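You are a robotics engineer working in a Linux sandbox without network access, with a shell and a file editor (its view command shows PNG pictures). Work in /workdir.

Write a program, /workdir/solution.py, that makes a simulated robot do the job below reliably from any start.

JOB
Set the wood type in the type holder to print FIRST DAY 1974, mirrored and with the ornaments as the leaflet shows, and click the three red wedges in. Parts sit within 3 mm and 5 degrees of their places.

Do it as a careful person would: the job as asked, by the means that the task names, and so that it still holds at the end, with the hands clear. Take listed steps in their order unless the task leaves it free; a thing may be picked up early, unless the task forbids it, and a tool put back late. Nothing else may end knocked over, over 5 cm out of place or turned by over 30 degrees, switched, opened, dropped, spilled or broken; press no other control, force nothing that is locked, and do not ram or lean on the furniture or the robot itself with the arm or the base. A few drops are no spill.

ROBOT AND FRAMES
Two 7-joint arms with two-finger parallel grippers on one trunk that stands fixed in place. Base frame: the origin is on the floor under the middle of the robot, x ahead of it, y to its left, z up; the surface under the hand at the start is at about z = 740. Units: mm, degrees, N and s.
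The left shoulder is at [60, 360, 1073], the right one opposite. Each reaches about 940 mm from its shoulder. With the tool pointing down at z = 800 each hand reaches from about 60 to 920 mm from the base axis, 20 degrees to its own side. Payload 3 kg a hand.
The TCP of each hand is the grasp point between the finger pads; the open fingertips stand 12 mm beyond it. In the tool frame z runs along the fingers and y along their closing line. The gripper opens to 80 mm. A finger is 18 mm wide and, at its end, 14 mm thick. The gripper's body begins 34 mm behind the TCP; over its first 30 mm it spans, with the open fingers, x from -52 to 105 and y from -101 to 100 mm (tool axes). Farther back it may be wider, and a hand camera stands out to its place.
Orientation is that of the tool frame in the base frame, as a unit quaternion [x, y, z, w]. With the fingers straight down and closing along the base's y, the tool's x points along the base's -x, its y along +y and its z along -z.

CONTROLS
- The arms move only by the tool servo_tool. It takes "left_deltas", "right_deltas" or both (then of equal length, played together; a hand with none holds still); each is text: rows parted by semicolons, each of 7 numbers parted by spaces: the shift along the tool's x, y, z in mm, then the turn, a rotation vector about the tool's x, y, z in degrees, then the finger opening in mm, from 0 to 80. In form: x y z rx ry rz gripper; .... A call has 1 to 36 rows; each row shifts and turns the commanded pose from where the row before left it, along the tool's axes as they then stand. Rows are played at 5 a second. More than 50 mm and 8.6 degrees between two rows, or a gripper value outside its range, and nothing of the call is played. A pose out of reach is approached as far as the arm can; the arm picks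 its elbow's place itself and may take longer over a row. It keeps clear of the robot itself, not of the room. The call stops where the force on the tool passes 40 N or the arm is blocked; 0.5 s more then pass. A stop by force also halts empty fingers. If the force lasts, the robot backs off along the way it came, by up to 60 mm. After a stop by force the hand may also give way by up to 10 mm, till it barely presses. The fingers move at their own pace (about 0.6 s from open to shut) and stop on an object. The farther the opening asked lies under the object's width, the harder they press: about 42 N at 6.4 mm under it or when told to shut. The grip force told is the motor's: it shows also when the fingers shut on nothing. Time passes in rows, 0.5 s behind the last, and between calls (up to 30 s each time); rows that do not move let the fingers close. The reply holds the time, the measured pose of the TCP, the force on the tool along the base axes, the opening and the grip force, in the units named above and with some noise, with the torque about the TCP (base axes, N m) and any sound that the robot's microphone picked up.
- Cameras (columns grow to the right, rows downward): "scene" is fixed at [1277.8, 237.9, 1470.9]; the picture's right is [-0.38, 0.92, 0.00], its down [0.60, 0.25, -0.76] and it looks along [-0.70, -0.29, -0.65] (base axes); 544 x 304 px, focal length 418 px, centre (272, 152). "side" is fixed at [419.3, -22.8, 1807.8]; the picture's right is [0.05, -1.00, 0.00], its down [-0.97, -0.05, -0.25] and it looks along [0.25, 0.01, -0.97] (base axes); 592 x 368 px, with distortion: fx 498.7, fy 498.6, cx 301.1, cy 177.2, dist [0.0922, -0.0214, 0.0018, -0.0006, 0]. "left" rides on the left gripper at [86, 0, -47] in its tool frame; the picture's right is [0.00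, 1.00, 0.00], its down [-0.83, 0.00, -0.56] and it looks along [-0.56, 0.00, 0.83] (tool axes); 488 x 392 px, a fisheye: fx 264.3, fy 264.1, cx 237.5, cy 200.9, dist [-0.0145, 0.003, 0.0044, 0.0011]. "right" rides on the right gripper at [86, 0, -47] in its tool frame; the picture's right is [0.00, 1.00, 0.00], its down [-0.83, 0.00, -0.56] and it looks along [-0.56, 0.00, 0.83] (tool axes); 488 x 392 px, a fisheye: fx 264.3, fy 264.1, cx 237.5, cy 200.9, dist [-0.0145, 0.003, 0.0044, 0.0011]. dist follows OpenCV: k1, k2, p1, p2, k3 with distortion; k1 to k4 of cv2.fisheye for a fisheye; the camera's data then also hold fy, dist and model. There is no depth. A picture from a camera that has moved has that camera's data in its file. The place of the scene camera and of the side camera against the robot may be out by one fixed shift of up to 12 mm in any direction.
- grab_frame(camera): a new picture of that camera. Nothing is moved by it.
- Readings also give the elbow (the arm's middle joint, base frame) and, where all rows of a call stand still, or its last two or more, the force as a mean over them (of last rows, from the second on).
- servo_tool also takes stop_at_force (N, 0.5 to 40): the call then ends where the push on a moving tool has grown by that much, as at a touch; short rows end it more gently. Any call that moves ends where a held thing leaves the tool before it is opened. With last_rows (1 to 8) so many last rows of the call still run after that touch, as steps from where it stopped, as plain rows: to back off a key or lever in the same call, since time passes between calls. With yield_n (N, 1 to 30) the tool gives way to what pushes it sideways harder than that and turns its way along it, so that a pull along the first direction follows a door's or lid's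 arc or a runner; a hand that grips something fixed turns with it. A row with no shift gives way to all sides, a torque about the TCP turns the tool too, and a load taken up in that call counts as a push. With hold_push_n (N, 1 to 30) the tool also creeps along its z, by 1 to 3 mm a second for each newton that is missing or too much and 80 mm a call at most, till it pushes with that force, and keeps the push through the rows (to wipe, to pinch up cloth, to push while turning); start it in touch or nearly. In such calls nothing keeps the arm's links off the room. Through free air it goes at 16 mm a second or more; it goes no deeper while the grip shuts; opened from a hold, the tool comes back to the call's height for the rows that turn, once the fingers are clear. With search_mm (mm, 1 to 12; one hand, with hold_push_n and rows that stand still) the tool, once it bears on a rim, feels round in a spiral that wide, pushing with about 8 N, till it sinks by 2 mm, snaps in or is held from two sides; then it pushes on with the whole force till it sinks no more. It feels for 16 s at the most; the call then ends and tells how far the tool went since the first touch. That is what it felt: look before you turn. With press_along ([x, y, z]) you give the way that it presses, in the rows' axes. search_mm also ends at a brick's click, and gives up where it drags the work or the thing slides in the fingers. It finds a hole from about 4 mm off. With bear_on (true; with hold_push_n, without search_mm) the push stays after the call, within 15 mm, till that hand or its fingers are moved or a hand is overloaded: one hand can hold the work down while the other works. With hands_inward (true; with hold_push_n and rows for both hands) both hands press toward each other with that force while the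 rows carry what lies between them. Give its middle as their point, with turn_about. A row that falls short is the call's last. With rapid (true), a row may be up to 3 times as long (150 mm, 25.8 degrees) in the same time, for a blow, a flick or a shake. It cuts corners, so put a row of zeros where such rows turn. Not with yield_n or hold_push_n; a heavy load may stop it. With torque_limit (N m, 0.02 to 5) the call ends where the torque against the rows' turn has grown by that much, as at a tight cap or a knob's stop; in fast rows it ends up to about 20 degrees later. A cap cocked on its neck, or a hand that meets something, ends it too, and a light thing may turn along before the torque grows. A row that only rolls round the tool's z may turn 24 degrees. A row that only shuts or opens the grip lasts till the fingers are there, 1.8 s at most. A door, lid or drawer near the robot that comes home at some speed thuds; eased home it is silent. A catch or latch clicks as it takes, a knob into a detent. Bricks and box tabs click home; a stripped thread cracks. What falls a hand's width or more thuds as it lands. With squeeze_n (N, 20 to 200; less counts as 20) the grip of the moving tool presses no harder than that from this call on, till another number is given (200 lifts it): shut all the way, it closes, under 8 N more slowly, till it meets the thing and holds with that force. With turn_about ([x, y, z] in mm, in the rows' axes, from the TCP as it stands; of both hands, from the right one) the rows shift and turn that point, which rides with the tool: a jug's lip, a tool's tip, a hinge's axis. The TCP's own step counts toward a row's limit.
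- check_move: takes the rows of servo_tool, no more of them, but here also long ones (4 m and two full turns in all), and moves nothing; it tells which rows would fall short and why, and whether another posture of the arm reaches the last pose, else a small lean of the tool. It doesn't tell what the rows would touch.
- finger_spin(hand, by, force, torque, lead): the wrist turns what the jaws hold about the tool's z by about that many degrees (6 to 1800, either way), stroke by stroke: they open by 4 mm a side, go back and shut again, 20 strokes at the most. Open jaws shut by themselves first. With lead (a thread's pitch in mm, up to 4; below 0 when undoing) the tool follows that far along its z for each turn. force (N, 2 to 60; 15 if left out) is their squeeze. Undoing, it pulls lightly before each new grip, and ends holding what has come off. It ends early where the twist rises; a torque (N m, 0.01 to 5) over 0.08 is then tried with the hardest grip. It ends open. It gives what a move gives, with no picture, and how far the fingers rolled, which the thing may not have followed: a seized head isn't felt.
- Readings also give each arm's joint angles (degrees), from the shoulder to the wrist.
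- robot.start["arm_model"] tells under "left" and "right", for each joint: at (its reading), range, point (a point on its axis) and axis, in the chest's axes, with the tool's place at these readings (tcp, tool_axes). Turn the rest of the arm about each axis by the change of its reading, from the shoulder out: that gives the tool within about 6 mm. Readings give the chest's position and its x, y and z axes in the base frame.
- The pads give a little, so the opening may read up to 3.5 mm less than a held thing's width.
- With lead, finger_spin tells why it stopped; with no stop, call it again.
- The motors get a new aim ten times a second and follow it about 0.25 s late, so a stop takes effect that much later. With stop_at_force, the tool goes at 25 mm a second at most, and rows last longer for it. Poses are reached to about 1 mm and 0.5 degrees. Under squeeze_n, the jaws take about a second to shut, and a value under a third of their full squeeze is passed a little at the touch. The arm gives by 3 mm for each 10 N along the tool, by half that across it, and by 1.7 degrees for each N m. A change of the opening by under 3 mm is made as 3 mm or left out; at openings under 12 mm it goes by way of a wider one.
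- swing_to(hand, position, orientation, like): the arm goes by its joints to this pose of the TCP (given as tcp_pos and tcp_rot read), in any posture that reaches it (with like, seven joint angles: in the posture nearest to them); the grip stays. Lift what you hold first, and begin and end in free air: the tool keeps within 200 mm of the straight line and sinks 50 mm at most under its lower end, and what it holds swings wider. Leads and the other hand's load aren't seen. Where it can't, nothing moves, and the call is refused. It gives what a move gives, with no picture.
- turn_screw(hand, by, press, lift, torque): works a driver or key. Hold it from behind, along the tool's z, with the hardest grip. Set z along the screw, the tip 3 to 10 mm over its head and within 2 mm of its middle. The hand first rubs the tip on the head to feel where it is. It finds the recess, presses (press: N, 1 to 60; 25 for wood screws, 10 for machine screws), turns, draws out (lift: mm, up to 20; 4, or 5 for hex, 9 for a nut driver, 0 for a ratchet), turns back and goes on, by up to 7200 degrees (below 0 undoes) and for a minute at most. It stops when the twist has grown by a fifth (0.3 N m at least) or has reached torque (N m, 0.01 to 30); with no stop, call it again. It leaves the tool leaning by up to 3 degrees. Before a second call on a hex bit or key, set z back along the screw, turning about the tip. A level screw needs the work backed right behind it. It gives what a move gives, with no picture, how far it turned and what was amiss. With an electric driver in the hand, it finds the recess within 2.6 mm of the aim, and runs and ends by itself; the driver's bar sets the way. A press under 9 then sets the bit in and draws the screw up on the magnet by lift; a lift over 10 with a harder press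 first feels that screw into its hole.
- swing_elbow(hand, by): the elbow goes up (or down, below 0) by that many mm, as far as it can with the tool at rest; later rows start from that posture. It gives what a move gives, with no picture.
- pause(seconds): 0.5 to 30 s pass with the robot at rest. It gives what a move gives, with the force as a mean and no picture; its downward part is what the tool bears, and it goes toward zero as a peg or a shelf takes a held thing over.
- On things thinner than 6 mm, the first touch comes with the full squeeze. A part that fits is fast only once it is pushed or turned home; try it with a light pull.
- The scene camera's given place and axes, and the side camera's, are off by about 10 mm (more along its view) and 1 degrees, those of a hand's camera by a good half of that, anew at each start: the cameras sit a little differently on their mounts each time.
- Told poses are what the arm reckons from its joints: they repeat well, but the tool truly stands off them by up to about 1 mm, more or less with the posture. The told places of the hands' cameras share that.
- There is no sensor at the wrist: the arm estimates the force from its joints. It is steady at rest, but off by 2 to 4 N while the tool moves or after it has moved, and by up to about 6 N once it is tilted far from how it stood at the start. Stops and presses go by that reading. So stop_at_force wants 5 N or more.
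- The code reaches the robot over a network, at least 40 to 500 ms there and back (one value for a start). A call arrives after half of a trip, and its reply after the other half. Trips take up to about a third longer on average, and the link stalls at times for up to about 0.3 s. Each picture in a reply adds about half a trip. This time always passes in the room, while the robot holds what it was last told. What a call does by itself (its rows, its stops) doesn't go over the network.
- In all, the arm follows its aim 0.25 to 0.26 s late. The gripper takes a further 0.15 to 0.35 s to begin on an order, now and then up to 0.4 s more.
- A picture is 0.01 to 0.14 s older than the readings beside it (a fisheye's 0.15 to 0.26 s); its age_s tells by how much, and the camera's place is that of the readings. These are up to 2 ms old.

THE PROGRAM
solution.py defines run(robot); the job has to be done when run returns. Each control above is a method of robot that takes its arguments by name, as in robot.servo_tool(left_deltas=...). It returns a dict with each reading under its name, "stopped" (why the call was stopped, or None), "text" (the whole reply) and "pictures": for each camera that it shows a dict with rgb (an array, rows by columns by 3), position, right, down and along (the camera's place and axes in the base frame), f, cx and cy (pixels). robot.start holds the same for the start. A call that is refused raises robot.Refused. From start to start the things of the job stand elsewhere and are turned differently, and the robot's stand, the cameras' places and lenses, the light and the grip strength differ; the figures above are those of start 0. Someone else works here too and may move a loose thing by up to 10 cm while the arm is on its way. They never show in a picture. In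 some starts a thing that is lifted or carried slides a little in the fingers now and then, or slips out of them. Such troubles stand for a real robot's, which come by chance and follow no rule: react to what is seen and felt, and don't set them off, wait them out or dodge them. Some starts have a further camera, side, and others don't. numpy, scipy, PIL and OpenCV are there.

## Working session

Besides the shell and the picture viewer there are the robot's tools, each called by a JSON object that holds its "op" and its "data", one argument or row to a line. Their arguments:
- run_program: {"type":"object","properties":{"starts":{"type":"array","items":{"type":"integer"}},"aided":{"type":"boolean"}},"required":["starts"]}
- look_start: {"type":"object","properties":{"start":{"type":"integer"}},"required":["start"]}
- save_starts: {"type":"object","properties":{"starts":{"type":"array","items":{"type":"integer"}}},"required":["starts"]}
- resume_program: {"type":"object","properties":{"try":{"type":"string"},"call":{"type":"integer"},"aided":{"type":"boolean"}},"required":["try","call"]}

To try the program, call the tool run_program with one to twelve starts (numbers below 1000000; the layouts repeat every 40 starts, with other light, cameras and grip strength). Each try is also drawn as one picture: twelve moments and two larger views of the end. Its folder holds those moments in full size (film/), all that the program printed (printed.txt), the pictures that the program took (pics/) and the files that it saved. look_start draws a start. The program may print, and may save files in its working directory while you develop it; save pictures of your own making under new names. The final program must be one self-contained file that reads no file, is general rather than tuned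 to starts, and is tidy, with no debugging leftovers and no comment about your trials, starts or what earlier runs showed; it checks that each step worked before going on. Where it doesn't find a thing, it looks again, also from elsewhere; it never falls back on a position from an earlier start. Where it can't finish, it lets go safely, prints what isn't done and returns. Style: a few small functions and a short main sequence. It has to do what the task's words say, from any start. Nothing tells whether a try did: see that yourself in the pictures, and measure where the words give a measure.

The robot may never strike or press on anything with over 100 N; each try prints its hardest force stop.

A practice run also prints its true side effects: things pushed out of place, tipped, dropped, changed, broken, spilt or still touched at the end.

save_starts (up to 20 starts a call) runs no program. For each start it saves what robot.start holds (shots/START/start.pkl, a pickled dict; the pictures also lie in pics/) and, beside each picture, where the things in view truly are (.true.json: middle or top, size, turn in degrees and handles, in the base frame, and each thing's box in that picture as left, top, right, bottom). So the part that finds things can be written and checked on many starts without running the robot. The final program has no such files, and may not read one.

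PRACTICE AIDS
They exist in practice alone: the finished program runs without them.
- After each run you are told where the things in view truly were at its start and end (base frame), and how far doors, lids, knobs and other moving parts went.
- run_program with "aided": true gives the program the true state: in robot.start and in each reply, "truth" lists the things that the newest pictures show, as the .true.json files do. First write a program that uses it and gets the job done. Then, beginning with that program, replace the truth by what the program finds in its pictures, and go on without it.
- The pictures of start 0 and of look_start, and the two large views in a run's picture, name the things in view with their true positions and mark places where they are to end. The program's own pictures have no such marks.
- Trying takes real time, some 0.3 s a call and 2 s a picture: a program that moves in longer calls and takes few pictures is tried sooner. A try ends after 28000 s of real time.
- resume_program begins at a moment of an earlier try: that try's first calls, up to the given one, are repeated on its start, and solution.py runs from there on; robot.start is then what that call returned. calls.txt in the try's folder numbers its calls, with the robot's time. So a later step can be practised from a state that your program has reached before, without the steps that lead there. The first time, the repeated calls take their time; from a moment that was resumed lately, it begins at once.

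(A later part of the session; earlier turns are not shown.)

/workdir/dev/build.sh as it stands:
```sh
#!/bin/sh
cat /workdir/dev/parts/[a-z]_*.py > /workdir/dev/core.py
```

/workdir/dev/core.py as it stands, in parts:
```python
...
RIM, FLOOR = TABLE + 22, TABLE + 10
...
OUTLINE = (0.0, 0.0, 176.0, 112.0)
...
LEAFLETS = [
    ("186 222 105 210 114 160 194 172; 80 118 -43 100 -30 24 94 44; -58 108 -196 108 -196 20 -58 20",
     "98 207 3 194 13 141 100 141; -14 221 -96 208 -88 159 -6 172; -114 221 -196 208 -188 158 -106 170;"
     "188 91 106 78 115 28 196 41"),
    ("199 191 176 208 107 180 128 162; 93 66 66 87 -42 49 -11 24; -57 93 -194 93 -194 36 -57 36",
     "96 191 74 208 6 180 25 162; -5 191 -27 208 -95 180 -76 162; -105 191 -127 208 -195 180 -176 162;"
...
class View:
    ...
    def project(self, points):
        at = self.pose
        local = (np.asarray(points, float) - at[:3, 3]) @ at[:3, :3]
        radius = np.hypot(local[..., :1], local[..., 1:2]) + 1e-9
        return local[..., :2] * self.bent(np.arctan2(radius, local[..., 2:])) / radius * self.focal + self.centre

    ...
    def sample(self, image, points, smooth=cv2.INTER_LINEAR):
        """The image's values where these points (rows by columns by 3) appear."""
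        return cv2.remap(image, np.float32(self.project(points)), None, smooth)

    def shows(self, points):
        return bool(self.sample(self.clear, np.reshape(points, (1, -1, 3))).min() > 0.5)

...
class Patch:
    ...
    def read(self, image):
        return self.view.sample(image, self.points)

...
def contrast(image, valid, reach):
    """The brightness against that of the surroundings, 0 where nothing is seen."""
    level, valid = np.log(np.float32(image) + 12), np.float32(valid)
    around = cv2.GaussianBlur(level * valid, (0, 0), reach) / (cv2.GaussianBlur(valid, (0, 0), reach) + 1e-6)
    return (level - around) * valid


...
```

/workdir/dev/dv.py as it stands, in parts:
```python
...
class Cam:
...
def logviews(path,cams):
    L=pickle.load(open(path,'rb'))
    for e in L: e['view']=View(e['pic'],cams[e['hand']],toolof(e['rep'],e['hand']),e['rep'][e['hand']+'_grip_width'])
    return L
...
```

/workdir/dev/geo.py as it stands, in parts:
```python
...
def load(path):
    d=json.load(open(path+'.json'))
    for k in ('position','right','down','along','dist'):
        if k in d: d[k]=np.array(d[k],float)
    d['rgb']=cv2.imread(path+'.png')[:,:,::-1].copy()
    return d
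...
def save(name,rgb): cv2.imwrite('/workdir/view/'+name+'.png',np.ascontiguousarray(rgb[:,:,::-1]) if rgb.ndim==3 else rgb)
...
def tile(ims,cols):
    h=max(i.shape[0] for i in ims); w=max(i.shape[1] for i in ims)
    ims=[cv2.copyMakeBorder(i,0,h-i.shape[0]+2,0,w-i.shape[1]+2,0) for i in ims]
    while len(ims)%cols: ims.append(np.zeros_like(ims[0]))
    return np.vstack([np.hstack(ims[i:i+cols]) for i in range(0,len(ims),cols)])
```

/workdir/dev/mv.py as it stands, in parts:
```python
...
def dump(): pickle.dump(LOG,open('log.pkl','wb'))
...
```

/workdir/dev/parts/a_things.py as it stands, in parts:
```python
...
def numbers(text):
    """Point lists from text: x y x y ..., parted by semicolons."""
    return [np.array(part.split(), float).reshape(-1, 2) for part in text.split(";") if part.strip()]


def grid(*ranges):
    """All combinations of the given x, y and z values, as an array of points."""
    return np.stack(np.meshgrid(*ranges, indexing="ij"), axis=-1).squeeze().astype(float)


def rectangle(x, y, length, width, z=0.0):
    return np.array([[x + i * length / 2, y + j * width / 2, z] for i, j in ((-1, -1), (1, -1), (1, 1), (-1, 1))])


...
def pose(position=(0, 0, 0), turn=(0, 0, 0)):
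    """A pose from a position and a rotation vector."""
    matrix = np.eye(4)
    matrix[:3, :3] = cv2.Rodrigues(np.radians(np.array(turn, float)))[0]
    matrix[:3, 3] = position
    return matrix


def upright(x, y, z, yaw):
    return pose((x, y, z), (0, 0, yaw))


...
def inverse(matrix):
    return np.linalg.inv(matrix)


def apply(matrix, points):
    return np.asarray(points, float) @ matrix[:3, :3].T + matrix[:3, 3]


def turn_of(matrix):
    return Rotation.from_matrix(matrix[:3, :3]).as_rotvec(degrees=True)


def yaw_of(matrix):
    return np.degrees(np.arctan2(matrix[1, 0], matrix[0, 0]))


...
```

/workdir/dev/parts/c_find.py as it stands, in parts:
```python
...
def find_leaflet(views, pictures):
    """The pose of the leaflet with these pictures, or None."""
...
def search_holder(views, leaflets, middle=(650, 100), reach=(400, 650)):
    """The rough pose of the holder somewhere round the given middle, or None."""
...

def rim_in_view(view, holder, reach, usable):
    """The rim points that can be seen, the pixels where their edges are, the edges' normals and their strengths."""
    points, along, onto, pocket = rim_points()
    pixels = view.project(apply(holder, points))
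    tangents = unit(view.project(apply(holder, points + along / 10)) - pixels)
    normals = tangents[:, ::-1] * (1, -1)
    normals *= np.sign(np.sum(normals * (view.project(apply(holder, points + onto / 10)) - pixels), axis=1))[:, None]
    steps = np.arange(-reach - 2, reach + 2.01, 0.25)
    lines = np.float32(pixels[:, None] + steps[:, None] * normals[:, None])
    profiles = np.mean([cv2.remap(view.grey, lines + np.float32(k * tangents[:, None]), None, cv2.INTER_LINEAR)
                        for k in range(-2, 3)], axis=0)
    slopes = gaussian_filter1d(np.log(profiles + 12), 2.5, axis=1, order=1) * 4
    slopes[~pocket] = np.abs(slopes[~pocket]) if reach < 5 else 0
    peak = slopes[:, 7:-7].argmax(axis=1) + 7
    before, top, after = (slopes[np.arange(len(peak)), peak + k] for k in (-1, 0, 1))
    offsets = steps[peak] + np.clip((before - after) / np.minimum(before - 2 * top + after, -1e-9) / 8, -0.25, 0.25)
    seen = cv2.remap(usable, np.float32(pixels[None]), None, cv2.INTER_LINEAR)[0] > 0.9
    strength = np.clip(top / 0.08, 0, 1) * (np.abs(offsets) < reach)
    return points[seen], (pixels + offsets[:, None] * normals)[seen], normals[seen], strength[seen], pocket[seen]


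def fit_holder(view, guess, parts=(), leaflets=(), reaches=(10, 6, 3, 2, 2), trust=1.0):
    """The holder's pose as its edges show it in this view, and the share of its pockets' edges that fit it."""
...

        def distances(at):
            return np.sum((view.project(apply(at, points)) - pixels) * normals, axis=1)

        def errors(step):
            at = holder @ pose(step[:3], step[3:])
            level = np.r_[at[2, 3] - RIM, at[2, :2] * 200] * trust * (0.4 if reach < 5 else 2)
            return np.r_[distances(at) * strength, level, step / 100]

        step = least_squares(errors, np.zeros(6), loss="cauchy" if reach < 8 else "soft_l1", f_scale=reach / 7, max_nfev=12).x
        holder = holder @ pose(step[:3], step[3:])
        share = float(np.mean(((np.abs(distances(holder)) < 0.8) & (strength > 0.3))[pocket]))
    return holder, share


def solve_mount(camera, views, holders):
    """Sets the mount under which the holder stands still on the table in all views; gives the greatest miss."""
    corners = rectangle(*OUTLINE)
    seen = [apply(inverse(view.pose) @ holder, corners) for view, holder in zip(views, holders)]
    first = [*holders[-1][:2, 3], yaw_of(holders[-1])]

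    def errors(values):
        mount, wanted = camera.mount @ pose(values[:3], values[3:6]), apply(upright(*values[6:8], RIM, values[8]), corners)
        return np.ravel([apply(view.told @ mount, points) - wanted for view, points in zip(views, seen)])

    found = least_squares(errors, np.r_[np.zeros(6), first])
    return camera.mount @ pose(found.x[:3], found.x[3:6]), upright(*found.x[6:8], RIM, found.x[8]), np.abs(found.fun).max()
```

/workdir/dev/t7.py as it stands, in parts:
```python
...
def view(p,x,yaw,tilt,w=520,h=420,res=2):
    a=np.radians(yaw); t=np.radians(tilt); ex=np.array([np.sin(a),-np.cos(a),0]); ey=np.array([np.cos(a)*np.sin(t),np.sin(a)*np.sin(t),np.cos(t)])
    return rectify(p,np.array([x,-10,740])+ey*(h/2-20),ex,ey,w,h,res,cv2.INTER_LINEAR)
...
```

```bash
cd /workdir/dev; python3 - <<'E'
s=open('parts/c_find.py').read()
old=s[s.index("def solve_mount"):]
new='''def solve_mount(camera, views, holders):
    """The mount under which the holder lies still on the table in all views, that holder, and each view's miss."""
    corners = rectangle(*OUTLINE)
    seen = [apply(inverse(view.pose) @ holder, corners) for view, holder in zip(views, holders)]

    def misses(values):
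        mount, wanted = camera.mount @ pose(values[:3], values[3:6]), apply(upright(*values[6:8], RIM, values[8]), corners)
        return np.array([apply(view.told @ mount, points) - wanted for view, points in zip(views, seen)])

    first = np.r_[np.zeros(6), holders[-1][:2, 3], yaw_of(holders[-1])]
    found = least_squares(lambda values: np.r_[misses(values).ravel(), values[:3] / 20, values[3:6]], first, loss="soft_l1").x
    mount = camera.mount @ pose(found[:3], found[3:6])
    return mount, upright(*found[6:8], RIM, found[8]), np.abs(misses(found)).max(axis=(1, 2))


'''
s=s.replace(old,new)
open('parts/c_find.py','w').write(s)
E
sh build.sh; cat >> dv.py <<'E'
def show_holder(v,H,parts=(),sc=2):
    im=cv2.resize(np.asarray(v.picture['rgb']),None,fx=sc,fy=sc,interpolation=cv2.INTER_CUBIC); im=np.clip(im*1.4,0,255).astype(np.uint8)
    pts,px,n,st,pk=rim_in_view(v,H,2,v.clear); pr=v.project(apply(H,pts)); d=((pr-px)*n).sum(1)
    for p,dd,s in zip(pr,d,st):
        cv2.circle(im,np.int32((p*sc+(sc-1)/2)*16).tolist(),20,(0,255,0) if abs(dd)<.8 and s>.3 else (255,0,0) if s>.3 else (0,0,255),-1,cv2.LINE_AA,4)
    return im
E
cat > t14.py <<'E'
from dv import *
ims=[]
for s in (5,12,16,32,33):
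    cams={'left':Cam(),'right':Cam()}
    L=logviews(f'/workdir/runs/008_start{s}/log.pkl',cams)
    V=[e['view'] for e in L[:2]]
    B=[find_leaflet(V,p) for p in LEAFLETS]; B=[b for b in B if b is not None]
    H=search_holder([e['view'] for e in L if e['tag']=='survey'],B); print(s,L[0]['truth'][0]['centre'],L[0]['truth'][0]['yaw'])
    for h in cams:
        vs=[e['view'] for e in L if e['tag']!='leaflet' and e['hand']==h and np.linalg.norm(e['view'].eye-H[:3,3])<330 and e['view'].shows(apply(H,rectangle(*OUTLINE)))]; Hs=[]; qs=[]
        for v in vs:
            g=search_holder([v],B,H[:2,3],(200,200))
            f,q=fit_holder(v,g,reaches=(10,8,6,4,3,2,2),trust=0.02); Hs.append(f); qs.append(q)
            if q<.75: ims.append(show_holder(v,f))
        m0=cams[h].mount; M,Hc,miss=solve_mount(cams[h],vs,Hs); cams[h].mount=M
        d=inverse(m0)@M; print('  mount',d[:3,3],turn_of(d),Hc[:3,3],'%.2f'%yaw_of(Hc),miss,np.array(qs))
    B=[find_leaflet(V,p) for p in LEAFLETS]
    pickle.dump(({h:cams[h].mount for h in cams},B,Hc),open(f'cal_{s}.pkl','wb'))
save('a',tile([i[:700,100:900] for i in ims[-4:]],2))
E
python3 t14.py | grep -v "holder search"
```

```text
leaflet [938.74 169.58  -7.38] -0.6853928565979004
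leaflet [945.51 833.64  -1.96] -0.7313036918640137
5 [814.0, 224.0, 751.0] -122.0
  mount [-1.53 -4.81  9.1 ] [-0.38  0.5   0.59] [813.7  223.61 762.  ] -121.85 [0.67 1.03 0.55 0.56 0.44] [0.95 0.96 0.94 0.94 0.92]
  mount [-4.5   0.49  0.34] [0.15 0.03 0.02] [812.45 225.91 762.  ] -121.67 [0.3  0.28] [0.97 0.97]
leaflet [932.48 164.59  -1.55] -0.816569983959198
leaflet [950.3  833.79  -2.54] -0.7057105898857117
leaflet [816.63 -19.82  -1.16] -0.7588235139846802
leaflet [840.33 672.2   -0.05] -0.7455625534057617
12 [659.0, 68.0, 751.0] 88.0
  mount [-3.08 -0.87  6.72] [-0.3   0.82  0.27] [658.57  68.52 762.  ] 88.71 [1.02 0.34 0.98 0.25] [0.96 0.97 0.92 0.84]
  mount [-1.41  1.5  -6.18] [-0.52  0.15 -0.06] [657.56  68.76 762.  ] 88.36 [1.28 1.05 0.31 0.57 0.7 ] [0.76 0.85 0.94 0.53 0.69]
leaflet [827.94 -16.53  -0.91] -0.7898936867713928
leaflet [851.5  686.83  -1.01] -0.7351645231246948
leaflet [824.81  77.62   1.04] -0.7755637764930725
leaflet [840.78 720.82  -0.76] -0.743064284324646
16 [675.0, 90.0, 751.0] -90.0
  mount [ 0.99 -0.37 -4.25] [-0.5  -0.16 -0.12] [674.98  89.84 762.  ] -90.01 [0.91 0.28 0.31 0.27 0.66] [0.97 1.   0.93 0.93 1.  ]
  mount [-1.19  7.74 -6.25] [-0.08 -0.02 -0.25] [675.09  89.96 762.  ] -90.06 [1.17 0.76 0.41 0.49 0.43] [0.74 0.7  0.91 0.83 0.88]
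leaflet [839.38  75.18  -0.41] -0.8309162855148315
leaflet [851.39 729.77  -0.8 ] -0.737011194229126
leaflet [830.69 190.69  -0.94] -0.7811673283576965
leaflet [836.38 823.81  -1.41] -0.7121235728263855
32 [675.0, 190.0, 751.0] -90.0
  mount [2.59 5.03 6.93] [-0.36  0.03 -0.11] [674.59 190.03 762.  ] -90.07 [0.91 1.04 0.77 0.31 0.83] [0.98 0.98 0.94 1.   0.96]
  mount [-2.87  4.55 -1.05] [ 0.8  -0.14  0.24] [675.13 190.32 762.  ] -89.81 [0.76 0.63 1.64 0.29] [0.94 0.96 0.99 1.  ]
leaflet [844.61 191.47  -0.67] -0.8058104515075684
leaflet [851.24 831.3   -1.29] -0.6911354660987854
leaflet [904.79 118.73  -1.36] -0.6690183877944946
leaflet [912.28 764.05  -1.12] -0.6276475191116333
33 [549.0, 123.0, 751.0] 11.0
  mount [ 7.52 -4.18 -2.07] [-0.1   0.44  0.37] [549.48 122.99 762.  ] 9.87 [2.37 1.84 1.42 1.37] [0.75 0.73 0.52 0.58]
  mount [-1.2  -1.02 17.77] [-0.02 -0.23 -0.03] [549.69 123.51 762.  ] 10.46 [0.36 0.5  0.26 0.9 ] [0.81 0.75 0.91 0.79]
leaflet [892.92 137.86  -1.52] -0.8097692728042603
leaflet [908.77 777.7   -2.1 ] -0.7046287059783936
```

View /workdir/view/a.png

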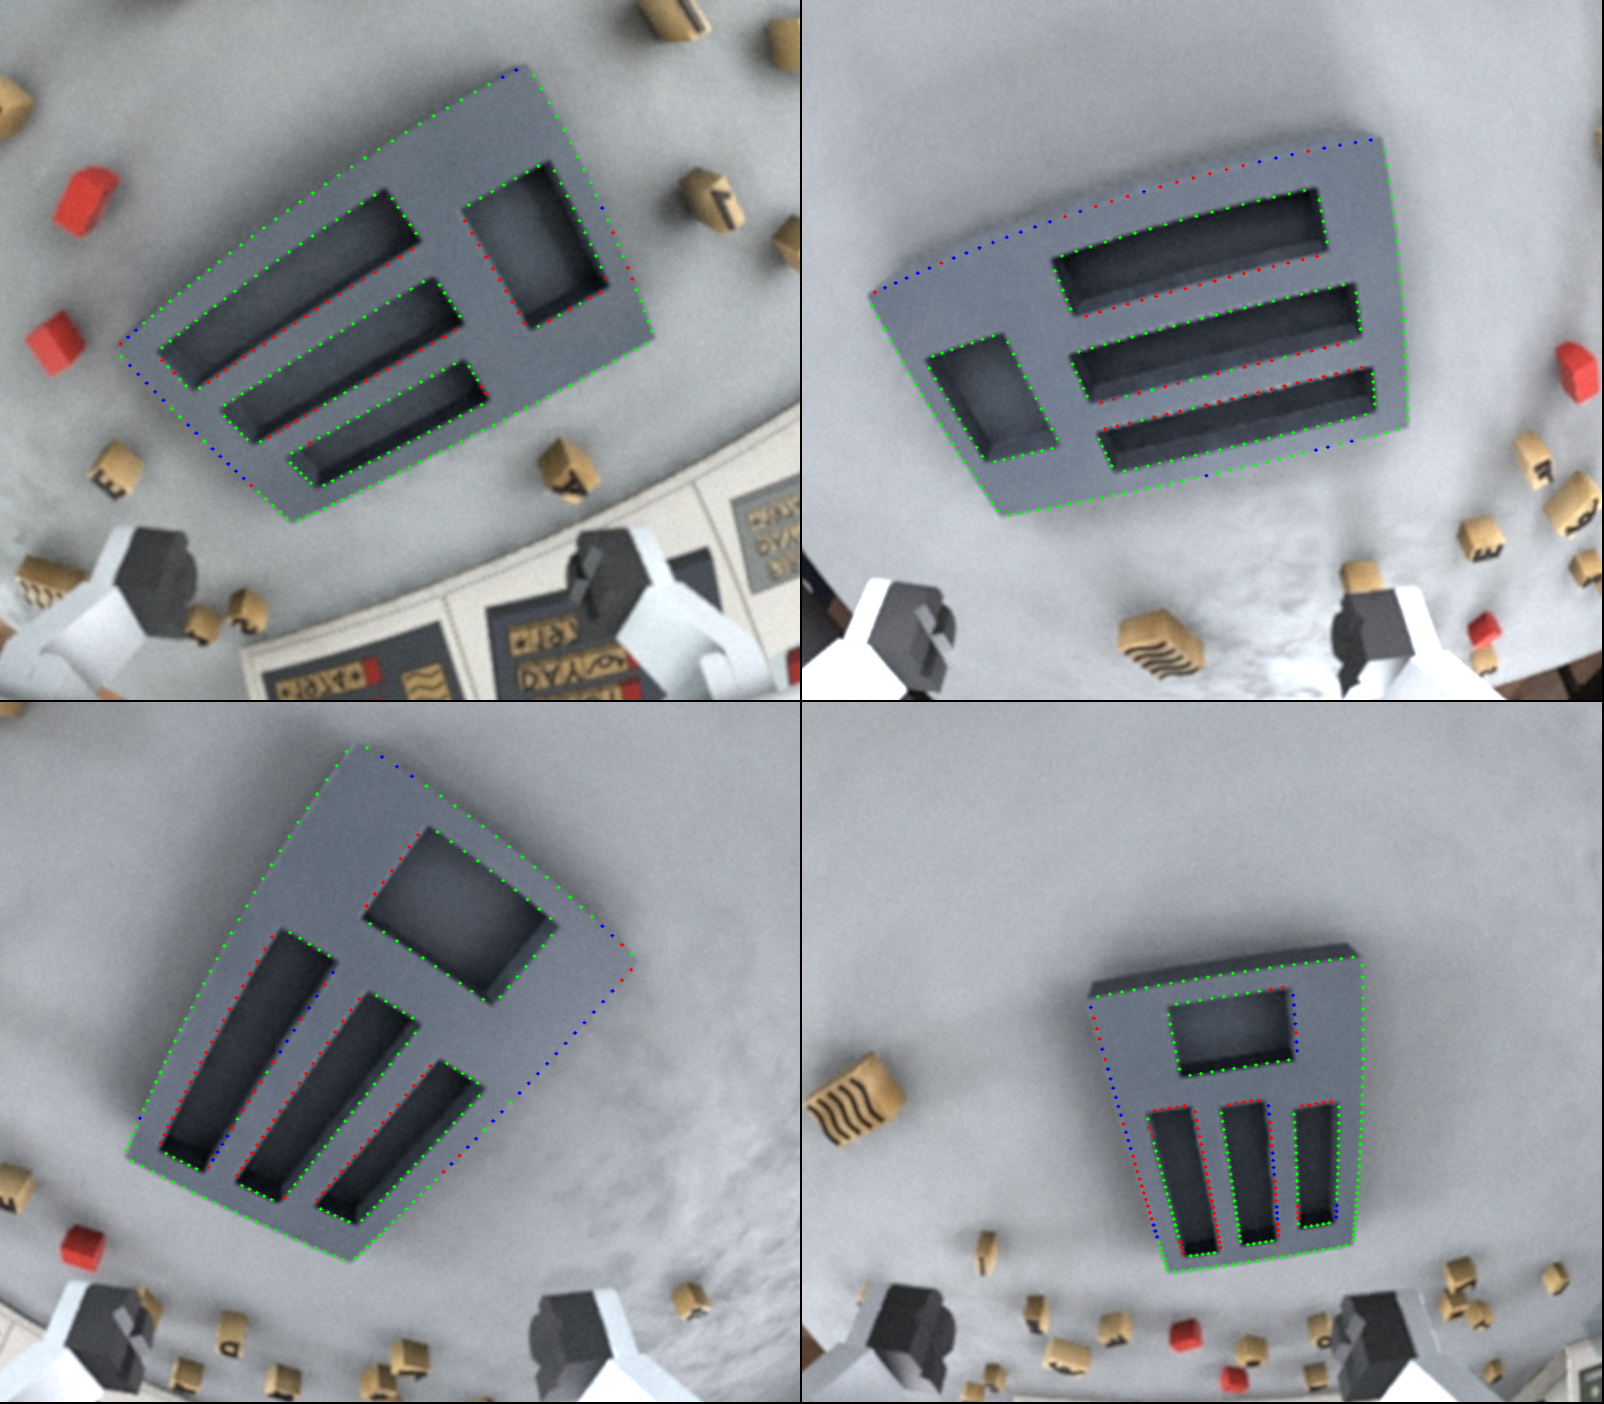

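```bash
cd /workdir/dev; python3 - <<'E'
s=open('parts/c_find.py').read()
s=s.replace("slopes = gaussian_filter1d(np.log(profiles + 12), 2.5, axis=1, order=1) * 4","slopes = gaussian_filter1d((profiles / (profiles.max(axis=1, keepdims=True) + 5)) ** GAMMA[0] / GAMMA[0], 2.5, axis=1, order=1) * 4")
s=s.replace("def rim_in_view","GAMMA=[1.0]\ndef rim_in_view")
s=s.replace('''        def distances(at):
            return np.sum((view.project(apply(at, points)) - pixels) * normals, axis=1)

        def errors(step):
            at = holder @ pose(step[:3], step[3:])
            level = np.r_[at[2, 3] - RIM, at[2, :2] * 200] * trust * (0.4 if reach < 5 else 2)
            return np.r_[distances(at) * strength, level, step / 100]

        step = least_squares(errors, np.zeros(6), loss="cauchy" if reach < 8 else "soft_l1", f_scale=reach / 7, max_nfev=12).x
        holder = holder @ pose(step[:3], step[3:])
        share = float(np.mean(((np.abs(distances(holder)) < 0.8) & (strength > 0.3))[pocket]))
''','''        def distances(step):
            at = holder @ pose(step[:3], step[3:6])
            return np.sum((view.project(apply(at, points)) - pixels) * normals, axis=1) - step[6] * pocket

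        def errors(step):
            at = holder @ pose(step[:3], step[3:6])
            level = np.r_[at[2, 3] - RIM, at[2, :2] * 200] * trust * (0.4 if reach < 5 else 2)
            return np.r_[distances(step) * strength, level, step[:6] / 100, step[6] * 2]

        step = least_squares(errors, np.zeros(7), loss="cauchy" if reach < 8 else "soft_l1", f_scale=reach / 5, max_nfev=12).x
        share = float(np.mean(((np.abs(distances(step)) < 0.8) & (strength > 0.3))[pocket]))
        holder = holder @ pose(step[:3], step[3:6])
    BIAS.append(step[6])
''')
s=s.replace("GAMMA=[1.0]","GAMMA=[1.0];BIAS=[]")
open('parts/c_find.py','w').write(s)
E
sh build.sh; sed -i 's/^ims=\[\]/ims=[]; GAMMA[0]=float(sys.argv[1])/; s/,miss,np.array(qs))/,miss,np.array(qs),np.array(BIAS)); BIAS.clear()/; s/^save/if ims: save/' t14.py;  for g in 1 2.2; do python3 t14.py $g | grep -v "holder search\|leaflet"; done
```

```text
5 [814.0, 224.0, 751.0] -122.0
  mount [-1.45 -4.73  9.52] [-0.32  0.48  0.62] [813.67 223.72 762.  ] -121.86 [0.25 0.56 0.71 0.34 0.4 ] [0.98 1.   1.   1.   0.99] [0.17 0.19 0.08 0.08 0.17]
  mount [-4.22  0.28  0.65] [ 0.14 -0.01  0.  ] [812.18 225.91 762.  ] -121.57 [0.29 0.31] [1. 1.] [-0.17 -0.03]
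12 [659.0, 68.0, 751.0] 88.0
  mount [-2.73 -0.73  6.88] [-0.24  0.68  0.6 ] [658.69  68.69 762.  ] 88.30 [0.52 0.48 1.06 0.7 ] [1.   0.99 0.96 0.96] [ 0.05 -0.08  0.02  0.11]
  mount [-1.96  1.37 -5.95] [-0.48  0.23  0.08] [657.85  68.9  762.  ] 88.16 [0.57 0.7  0.39 0.66 0.64] [0.94 1.   1.   1.   0.97] [ 0.19  0.18 -0.04  0.35  0.22]
16 [675.0, 90.0, 751.0] -90.0
  mount [ 0.67 -0.3  -4.05] [-0.45 -0.08 -0.11] [674.93  90.   762.  ] -89.99 [0.61 0.2  0.28 0.17 0.47] [1.   1.   0.99 0.99 1.  ] [0.15 0.03 0.07 0.08 0.15]
  mount [-1.63  7.97 -5.66] [ 0.04  0.1  -0.26] [674.98  90.22 762.  ] -89.99 [1.05 0.34 0.56 0.48 0.37] [0.94 1.   1.   0.99 0.98] [0.23 0.3  0.12 0.19 0.12]
32 [675.0, 190.0, 751.0] -90.0
  mount [2.6  4.89 7.24] [-0.36  0.03 -0.11] [674.56 190.07 762.  ] -90.08 [0.52 1.08 0.73 0.33 0.74] [1.   1.   0.97 1.   0.99] [ 0.11  0.02 -0.02 -0.03  0.16]
  mount [-2.81  4.46 -0.91] [ 0.81 -0.16  0.25] [675.14 190.35 762.  ] -89.85 [0.55 0.35 1.73 0.2 ] [1. 1. 1. 1.] [ 0.03  0.08 -0.2  -0.05]
33 [549.0, 123.0, 751.0] 11.0
  mount [ 6.69 -5.06 -0.9 ] [-0.23  0.75 -0.14] [549.27 123.24 762.  ] 10.46 [0.67 0.42 0.5  0.23] [0.99 0.99 0.91 0.93] [0.39 0.41 0.49 0.47]
  mount [-1.37 -0.75 18.15] [ 0.11 -0.2   0.02] [549.59 123.35 762.  ] 10.39 [0.43 0.21 0.15 0.56] [0.94 0.94 0.97 0.97] [0.33 0.27 0.17 0.22]
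5 [814.0, 224.0, 751.0] -122.0
  mount [-1.42 -4.69  9.59] [-0.29  0.46  0.64] [813.67 223.76 762.  ] -121.88 [0.23 0.49 0.7  0.3  0.38] [0.98 1.   1.   1.   1.  ] [-0.09 -0.1  -0.22 -0.19 -0.11]
  mount [-4.24 -0.08  0.88] [ 0.08 -0.01 -0.  ] [812.12 225.87 762.  ] -121.55 [0.31 0.32] [1. 1.] [-0.39 -0.23]
12 [659.0, 68.0, 751.0] 88.0
  mount [-2.69 -0.79  6.9 ] [-0.26  0.69  0.55] [658.81  68.81 762.  ] 88.35 [0.73 0.48 0.98 0.51] [1.   0.99 0.96 0.98] [-0.24 -0.32 -0.31 -0.23]
  mount [-1.86  1.36 -5.97] [-0.48  0.19 -0.01] [658.    68.96 762.  ] 88.28 [0.46 0.79 0.45 0.38 0.54] [0.95 1.   1.   1.   0.98] [-0.22 -0.2  -0.36 -0.16 -0.2 ]
16 [675.0, 90.0, 751.0] -90.0
  mount [ 0.79 -0.26 -4.05] [-0.43 -0.11 -0.09] [675.02  90.08 762.  ] -90.04 [0.53 0.36 0.39 0.18 0.63] [1.   1.   0.99 1.   1.  ] [-0.12 -0.19 -0.22 -0.21 -0.11]
  mount [-1.52  8.05 -5.63] [ 0.08  0.06 -0.27] [675.02  90.27 762.  ] -89.99 [1.17 0.34 0.41 0.66 0.3 ] [0.97 1.   1.   1.   0.99] [-0.14 -0.08 -0.27 -0.21 -0.2 ]
32 [675.0, 190.0, 751.0] -90.0
  mount [2.61 4.9  7.23] [-0.35  0.03 -0.11] [674.65 190.15 762.  ] -90.08 [0.42 1.15 0.6  0.33 0.77] [1.   1.   0.99 1.   1.  ] [-0.12 -0.18 -0.27 -0.3  -0.1 ]
  mount [-2.98  4.46 -0.94] [ 0.82 -0.13  0.22] [675.21 190.4  762.  ] -89.79 [0.68 0.34 1.34 0.36] [1. 1. 1. 1.] [-0.24 -0.17 -0.43 -0.3 ]
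33 [549.0, 123.0, 751.0] 11.0
  mount [ 6.63 -4.73 -0.86] [-0.13  0.79 -0.2 ] [549.3  123.36 762.  ] 10.54 [0.42 0.68 0.32 0.34] [0.99 0.98 0.93 0.96] [0.06 0.08 0.15 0.05]
  mount [-1.59 -0.47 18.16] [ 0.2  -0.14 -0.03] [549.61 123.35 762.  ] 10.46 [0.52 0.2  0.24 0.24] [0.94 0.94 0.96 0.99] [ 0.09  0.05 -0.04 -0.01]
```

```bash
cd /workdir/dev; python3 - <<'E'
s=open('parts/c_find.py').read()
s=s.replace("** GAMMA[0] / GAMMA[0], 2.5, axis=1, order=1) * 4","** 1.6, 2.5, axis=1, order=1)")
s=s.replace("GAMMA=[1.0];BIAS=[]\n","").replace("    BIAS.append(step[6])\n","").replace("top / 0.08","top / 0.03")
open('parts/c_find.py','w').write(s)
E
sh build.sh; sed -i 's/; GAMMA\[0\]=float(sys.argv\[1\])//; s/,np.array(BIAS)); BIAS.clear()/)/' t14.py; python3 t14.py | grep mount | cut -c1-150; cat > t15.py <<'E'
from dv import *
ims=[]
for s in (5,12,16,32,33):
    cams={'left':Cam(),'right':Cam()}
    M,B,Hc=pickle.load(open(f'cal_{s}.pkl','rb'))
    for h in cams: cams[h].mount=M[h]
    L=logviews(f'/workdir/runs/008_start{s}/log.pkl',cams)
    V=[e['view'] for e in L if e['tag']!='holder']
    t=time.time(); B=[find_leaflet(V,p) for p in LEAFLETS]; print(time.time()-t)
    if s in (12,33):
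      for b in B:
        vs=sorted(V,key=lambda v:np.linalg.norm(v.eye-b[:3,3]))
        for v in (vs[1],V[0]):
            P=apply(b,grid(0,np.arange(240,-240,-1.2),np.arange(320,-30,-1.2))).transpose(1,0,2)
            im=np.ascontiguousarray(v.sample(np.asarray(v.picture['rgb']),P))
            px=lambda q:np.int32(np.c_[(240-q[:,0])/1.2,(320-q[:,1])/1.2])
            cv2.polylines(im,[px(np.array([[-210,0],[210,0],[210,297],[-210,297]]))]+[px(q) for t in LEAFLETS[b is B[1]] for q in numbers(t)],True,(0,255,0))
            ims.append(im)
save('a',tile(ims,4))
E
python3 t15.py
```

```text
  mount [-1.44 -4.71  9.56] [-0.3   0.47  0.63] [813.67 223.74 762.  ] -121.87 [0.23 0.52 0.72 0.29 0.38] [0.98 1.   1.   1.   1.  ]
  mount [-4.21  0.13  0.76] [ 0.12 -0.01 -0.  ] [812.14 225.91 762.  ] -121.55 [0.3  0.32] [1. 1.]
  mount [-2.71 -0.74  6.89] [-0.24  0.69  0.57] [658.76  68.76 762.  ] 88.32 [0.62 0.48 1.03 0.61] [1.   0.99 0.96 0.97]
  mount [-1.94  1.37 -5.96] [-0.48  0.22  0.03] [657.93  68.94 762.  ] 88.23 [0.45 0.73 0.38 0.48 0.55] [0.94 1.   1.   1.   0.98]
  mount [ 0.74 -0.27 -4.04] [-0.44 -0.09 -0.1 ] [674.98  90.05 762.  ] -90.02 [0.58 0.29 0.33 0.17 0.55] [1.   1.   0.99 1.   1.  ]
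  mount [-1.57  8.02 -5.63] [ 0.06  0.08 -0.26] [675.01  90.24 762.  ] -90.00 [1.1  0.33 0.48 0.56 0.35] [0.96 1.   1.   0.99 0.99]
  mount [2.6  4.89 7.24] [-0.35  0.03 -0.11] [674.61 190.11 762.  ] -90.08 [0.45 1.12 0.67 0.33 0.75] [1.   1.   0.98 1.   1.  ]
  mount [-2.91  4.46 -0.92] [ 0.81 -0.14  0.24] [675.18 190.38 762.  ] -89.82 [0.64 0.32 1.59 0.29] [1. 1. 1. 1.]
  mount [ 6.67 -4.91 -0.88] [-0.19  0.77 -0.17] [549.28 123.3  762.  ] 10.51 [0.5  0.53 0.4  0.24] [1.   0.98 0.93 0.94]
  mount [-1.48 -0.6  18.16] [ 0.16 -0.17 -0.01] [549.6  123.35 762.  ] 10.43 [0.49 0.17 0.16 0.38] [0.94 0.94 0.96 0.97]
leaflet [936.99 164.74  -1.91] -0.8280153274536133
leaflet [954.93 837.29  -1.61] -0.7286311984062195
6.43367338180542
leaflet [825.23 -16.44  -1.74] -0.7803515791893005
leaflet [851.04 682.93  -1.22] -0.7372966408729553
6.4093475341796875
leaflet [835.73  77.29  -0.8 ] -0.8344889283180237
leaflet [847.46 728.61  -1.08] -0.747237503528595
6.629973411560059
leaflet [844.61 191.8   -0.42] -0.8126626014709473
leaflet [850.13 830.61  -1.19] -0.7085732221603394
8.121084690093994
leaflet [897.58 140.37  -0.6 ] -0.840596079826355
leaflet [903.09 781.42  -1.09] -0.7516431212425232
6.190010070800781
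```

View /workdir/view/a.png

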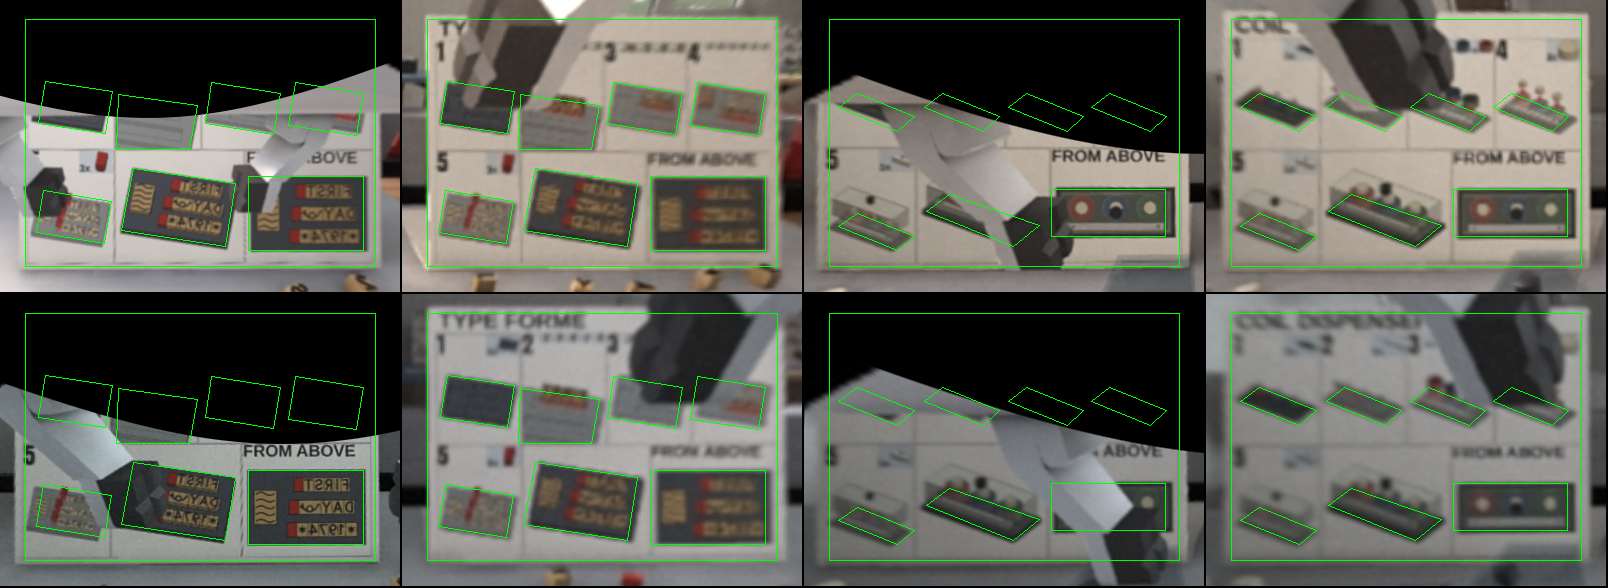

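```bash
cd /workdir/dev; cat > t16.py <<'E'
from dv import *
ims=[]; out={}
for s in (5,12,16,32,33):
    cams={'left':Cam(),'right':Cam()}
    M,B,Hc=pickle.load(open(f'cal_{s}.pkl','rb'))
    for h in cams: cams[h].mount=M[h]
    L=logviews(f'/workdir/runs/008_start{s}/log.pkl',cams)
    V=[e['view'] for e in L]
    for k,b in enumerate(B):
        G=grid(0,np.arange(-200,200,3.),np.arange(15,250,3.))
        vs=[v for v in V if (v.sample(v.clear,apply(b,G))>.9).mean()>.15]
        def P(x): return upright(x[0],b[1,3],740,x[1])@pose(turn=(0,x[2],0))
        def cost(x):
            pts=apply(P(x),G); I=[];W=[]
            for v in vs:
                w=v.sample(v.clear,pts)>.9; I.append(contrast(cv2.GaussianBlur(v.sample(v.grey,pts),(0,0),1),w,6)); W.append(w)
            I=np.array(I);W=np.array(W); m=I.sum(0)/np.maximum(W.sum(0),1)
            return (((I-m)*W)**2).sum()/(I**2).sum()
        x0=np.array([b[0,3]-10,0,29.5]); r=minimize(cost,x0,method='Nelder-Mead',options=dict(initial_simplex=np.vstack([x0,x0+np.diag([5,1,2])]),xatol=.1,fatol=1e-4))
        print(s,k,len(vs),b[:2,3],r.x,r.fun)
        if s in (16,32):
            pts=apply(P(r.x),grid(0,np.arange(240,-240,-.6),np.arange(320,-20,-.6))).transpose(1,0,2); T=0;W=1e-9
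            for v in vs:
                w=(v.sample(cv2.erode(v.clear,np.ones((25,25))),pts)>.9)/np.linalg.norm(pts-v.eye,axis=2)**4*1e9; T=T+v.sample(np.asarray(v.picture['rgb']),pts)*w[...,None]; W=W+w[...,None]
            ims.append(np.clip(T/W*1.3,0,255).astype(np.uint8))
save('a',tile(ims,2))
E
python3 t16.py
```

```text
5 0 17 [932.   164.47] [921.77  -1.1   29.46] 0.0708953561499702
5 1 3 [952.09 835.55] [937.69  -0.55  21.65] 0.12378226201526077
12 0 18 [825.01 -17.38] [815.2   -0.82  30.28] 0.055532453213163316
12 1 7 [852.95 685.38] [835.13  -0.81  29.04] 0.06008963447134988
16 0 15 [838.    76.18] [827.55  -0.59  29.43] 0.034495770681878285
16 1 4 [849.57 729.  ] [838.91  -0.4   27.75] 0.035386182571749206
32 0 16 [844.55 191.26] [831.86  -0.01  30.06] 0.036974275003664646
32 1 2 [851.1  831.16] [831.52   0.55  30.69] 0.01006307098716339
33 0 17 [896.74 139.7 ] [882.98   0.05  30.47] 0.038226032321388846
33 1 5 [902.36 778.07] [886.01  -0.27  29.02] 0.03692148190587307
```

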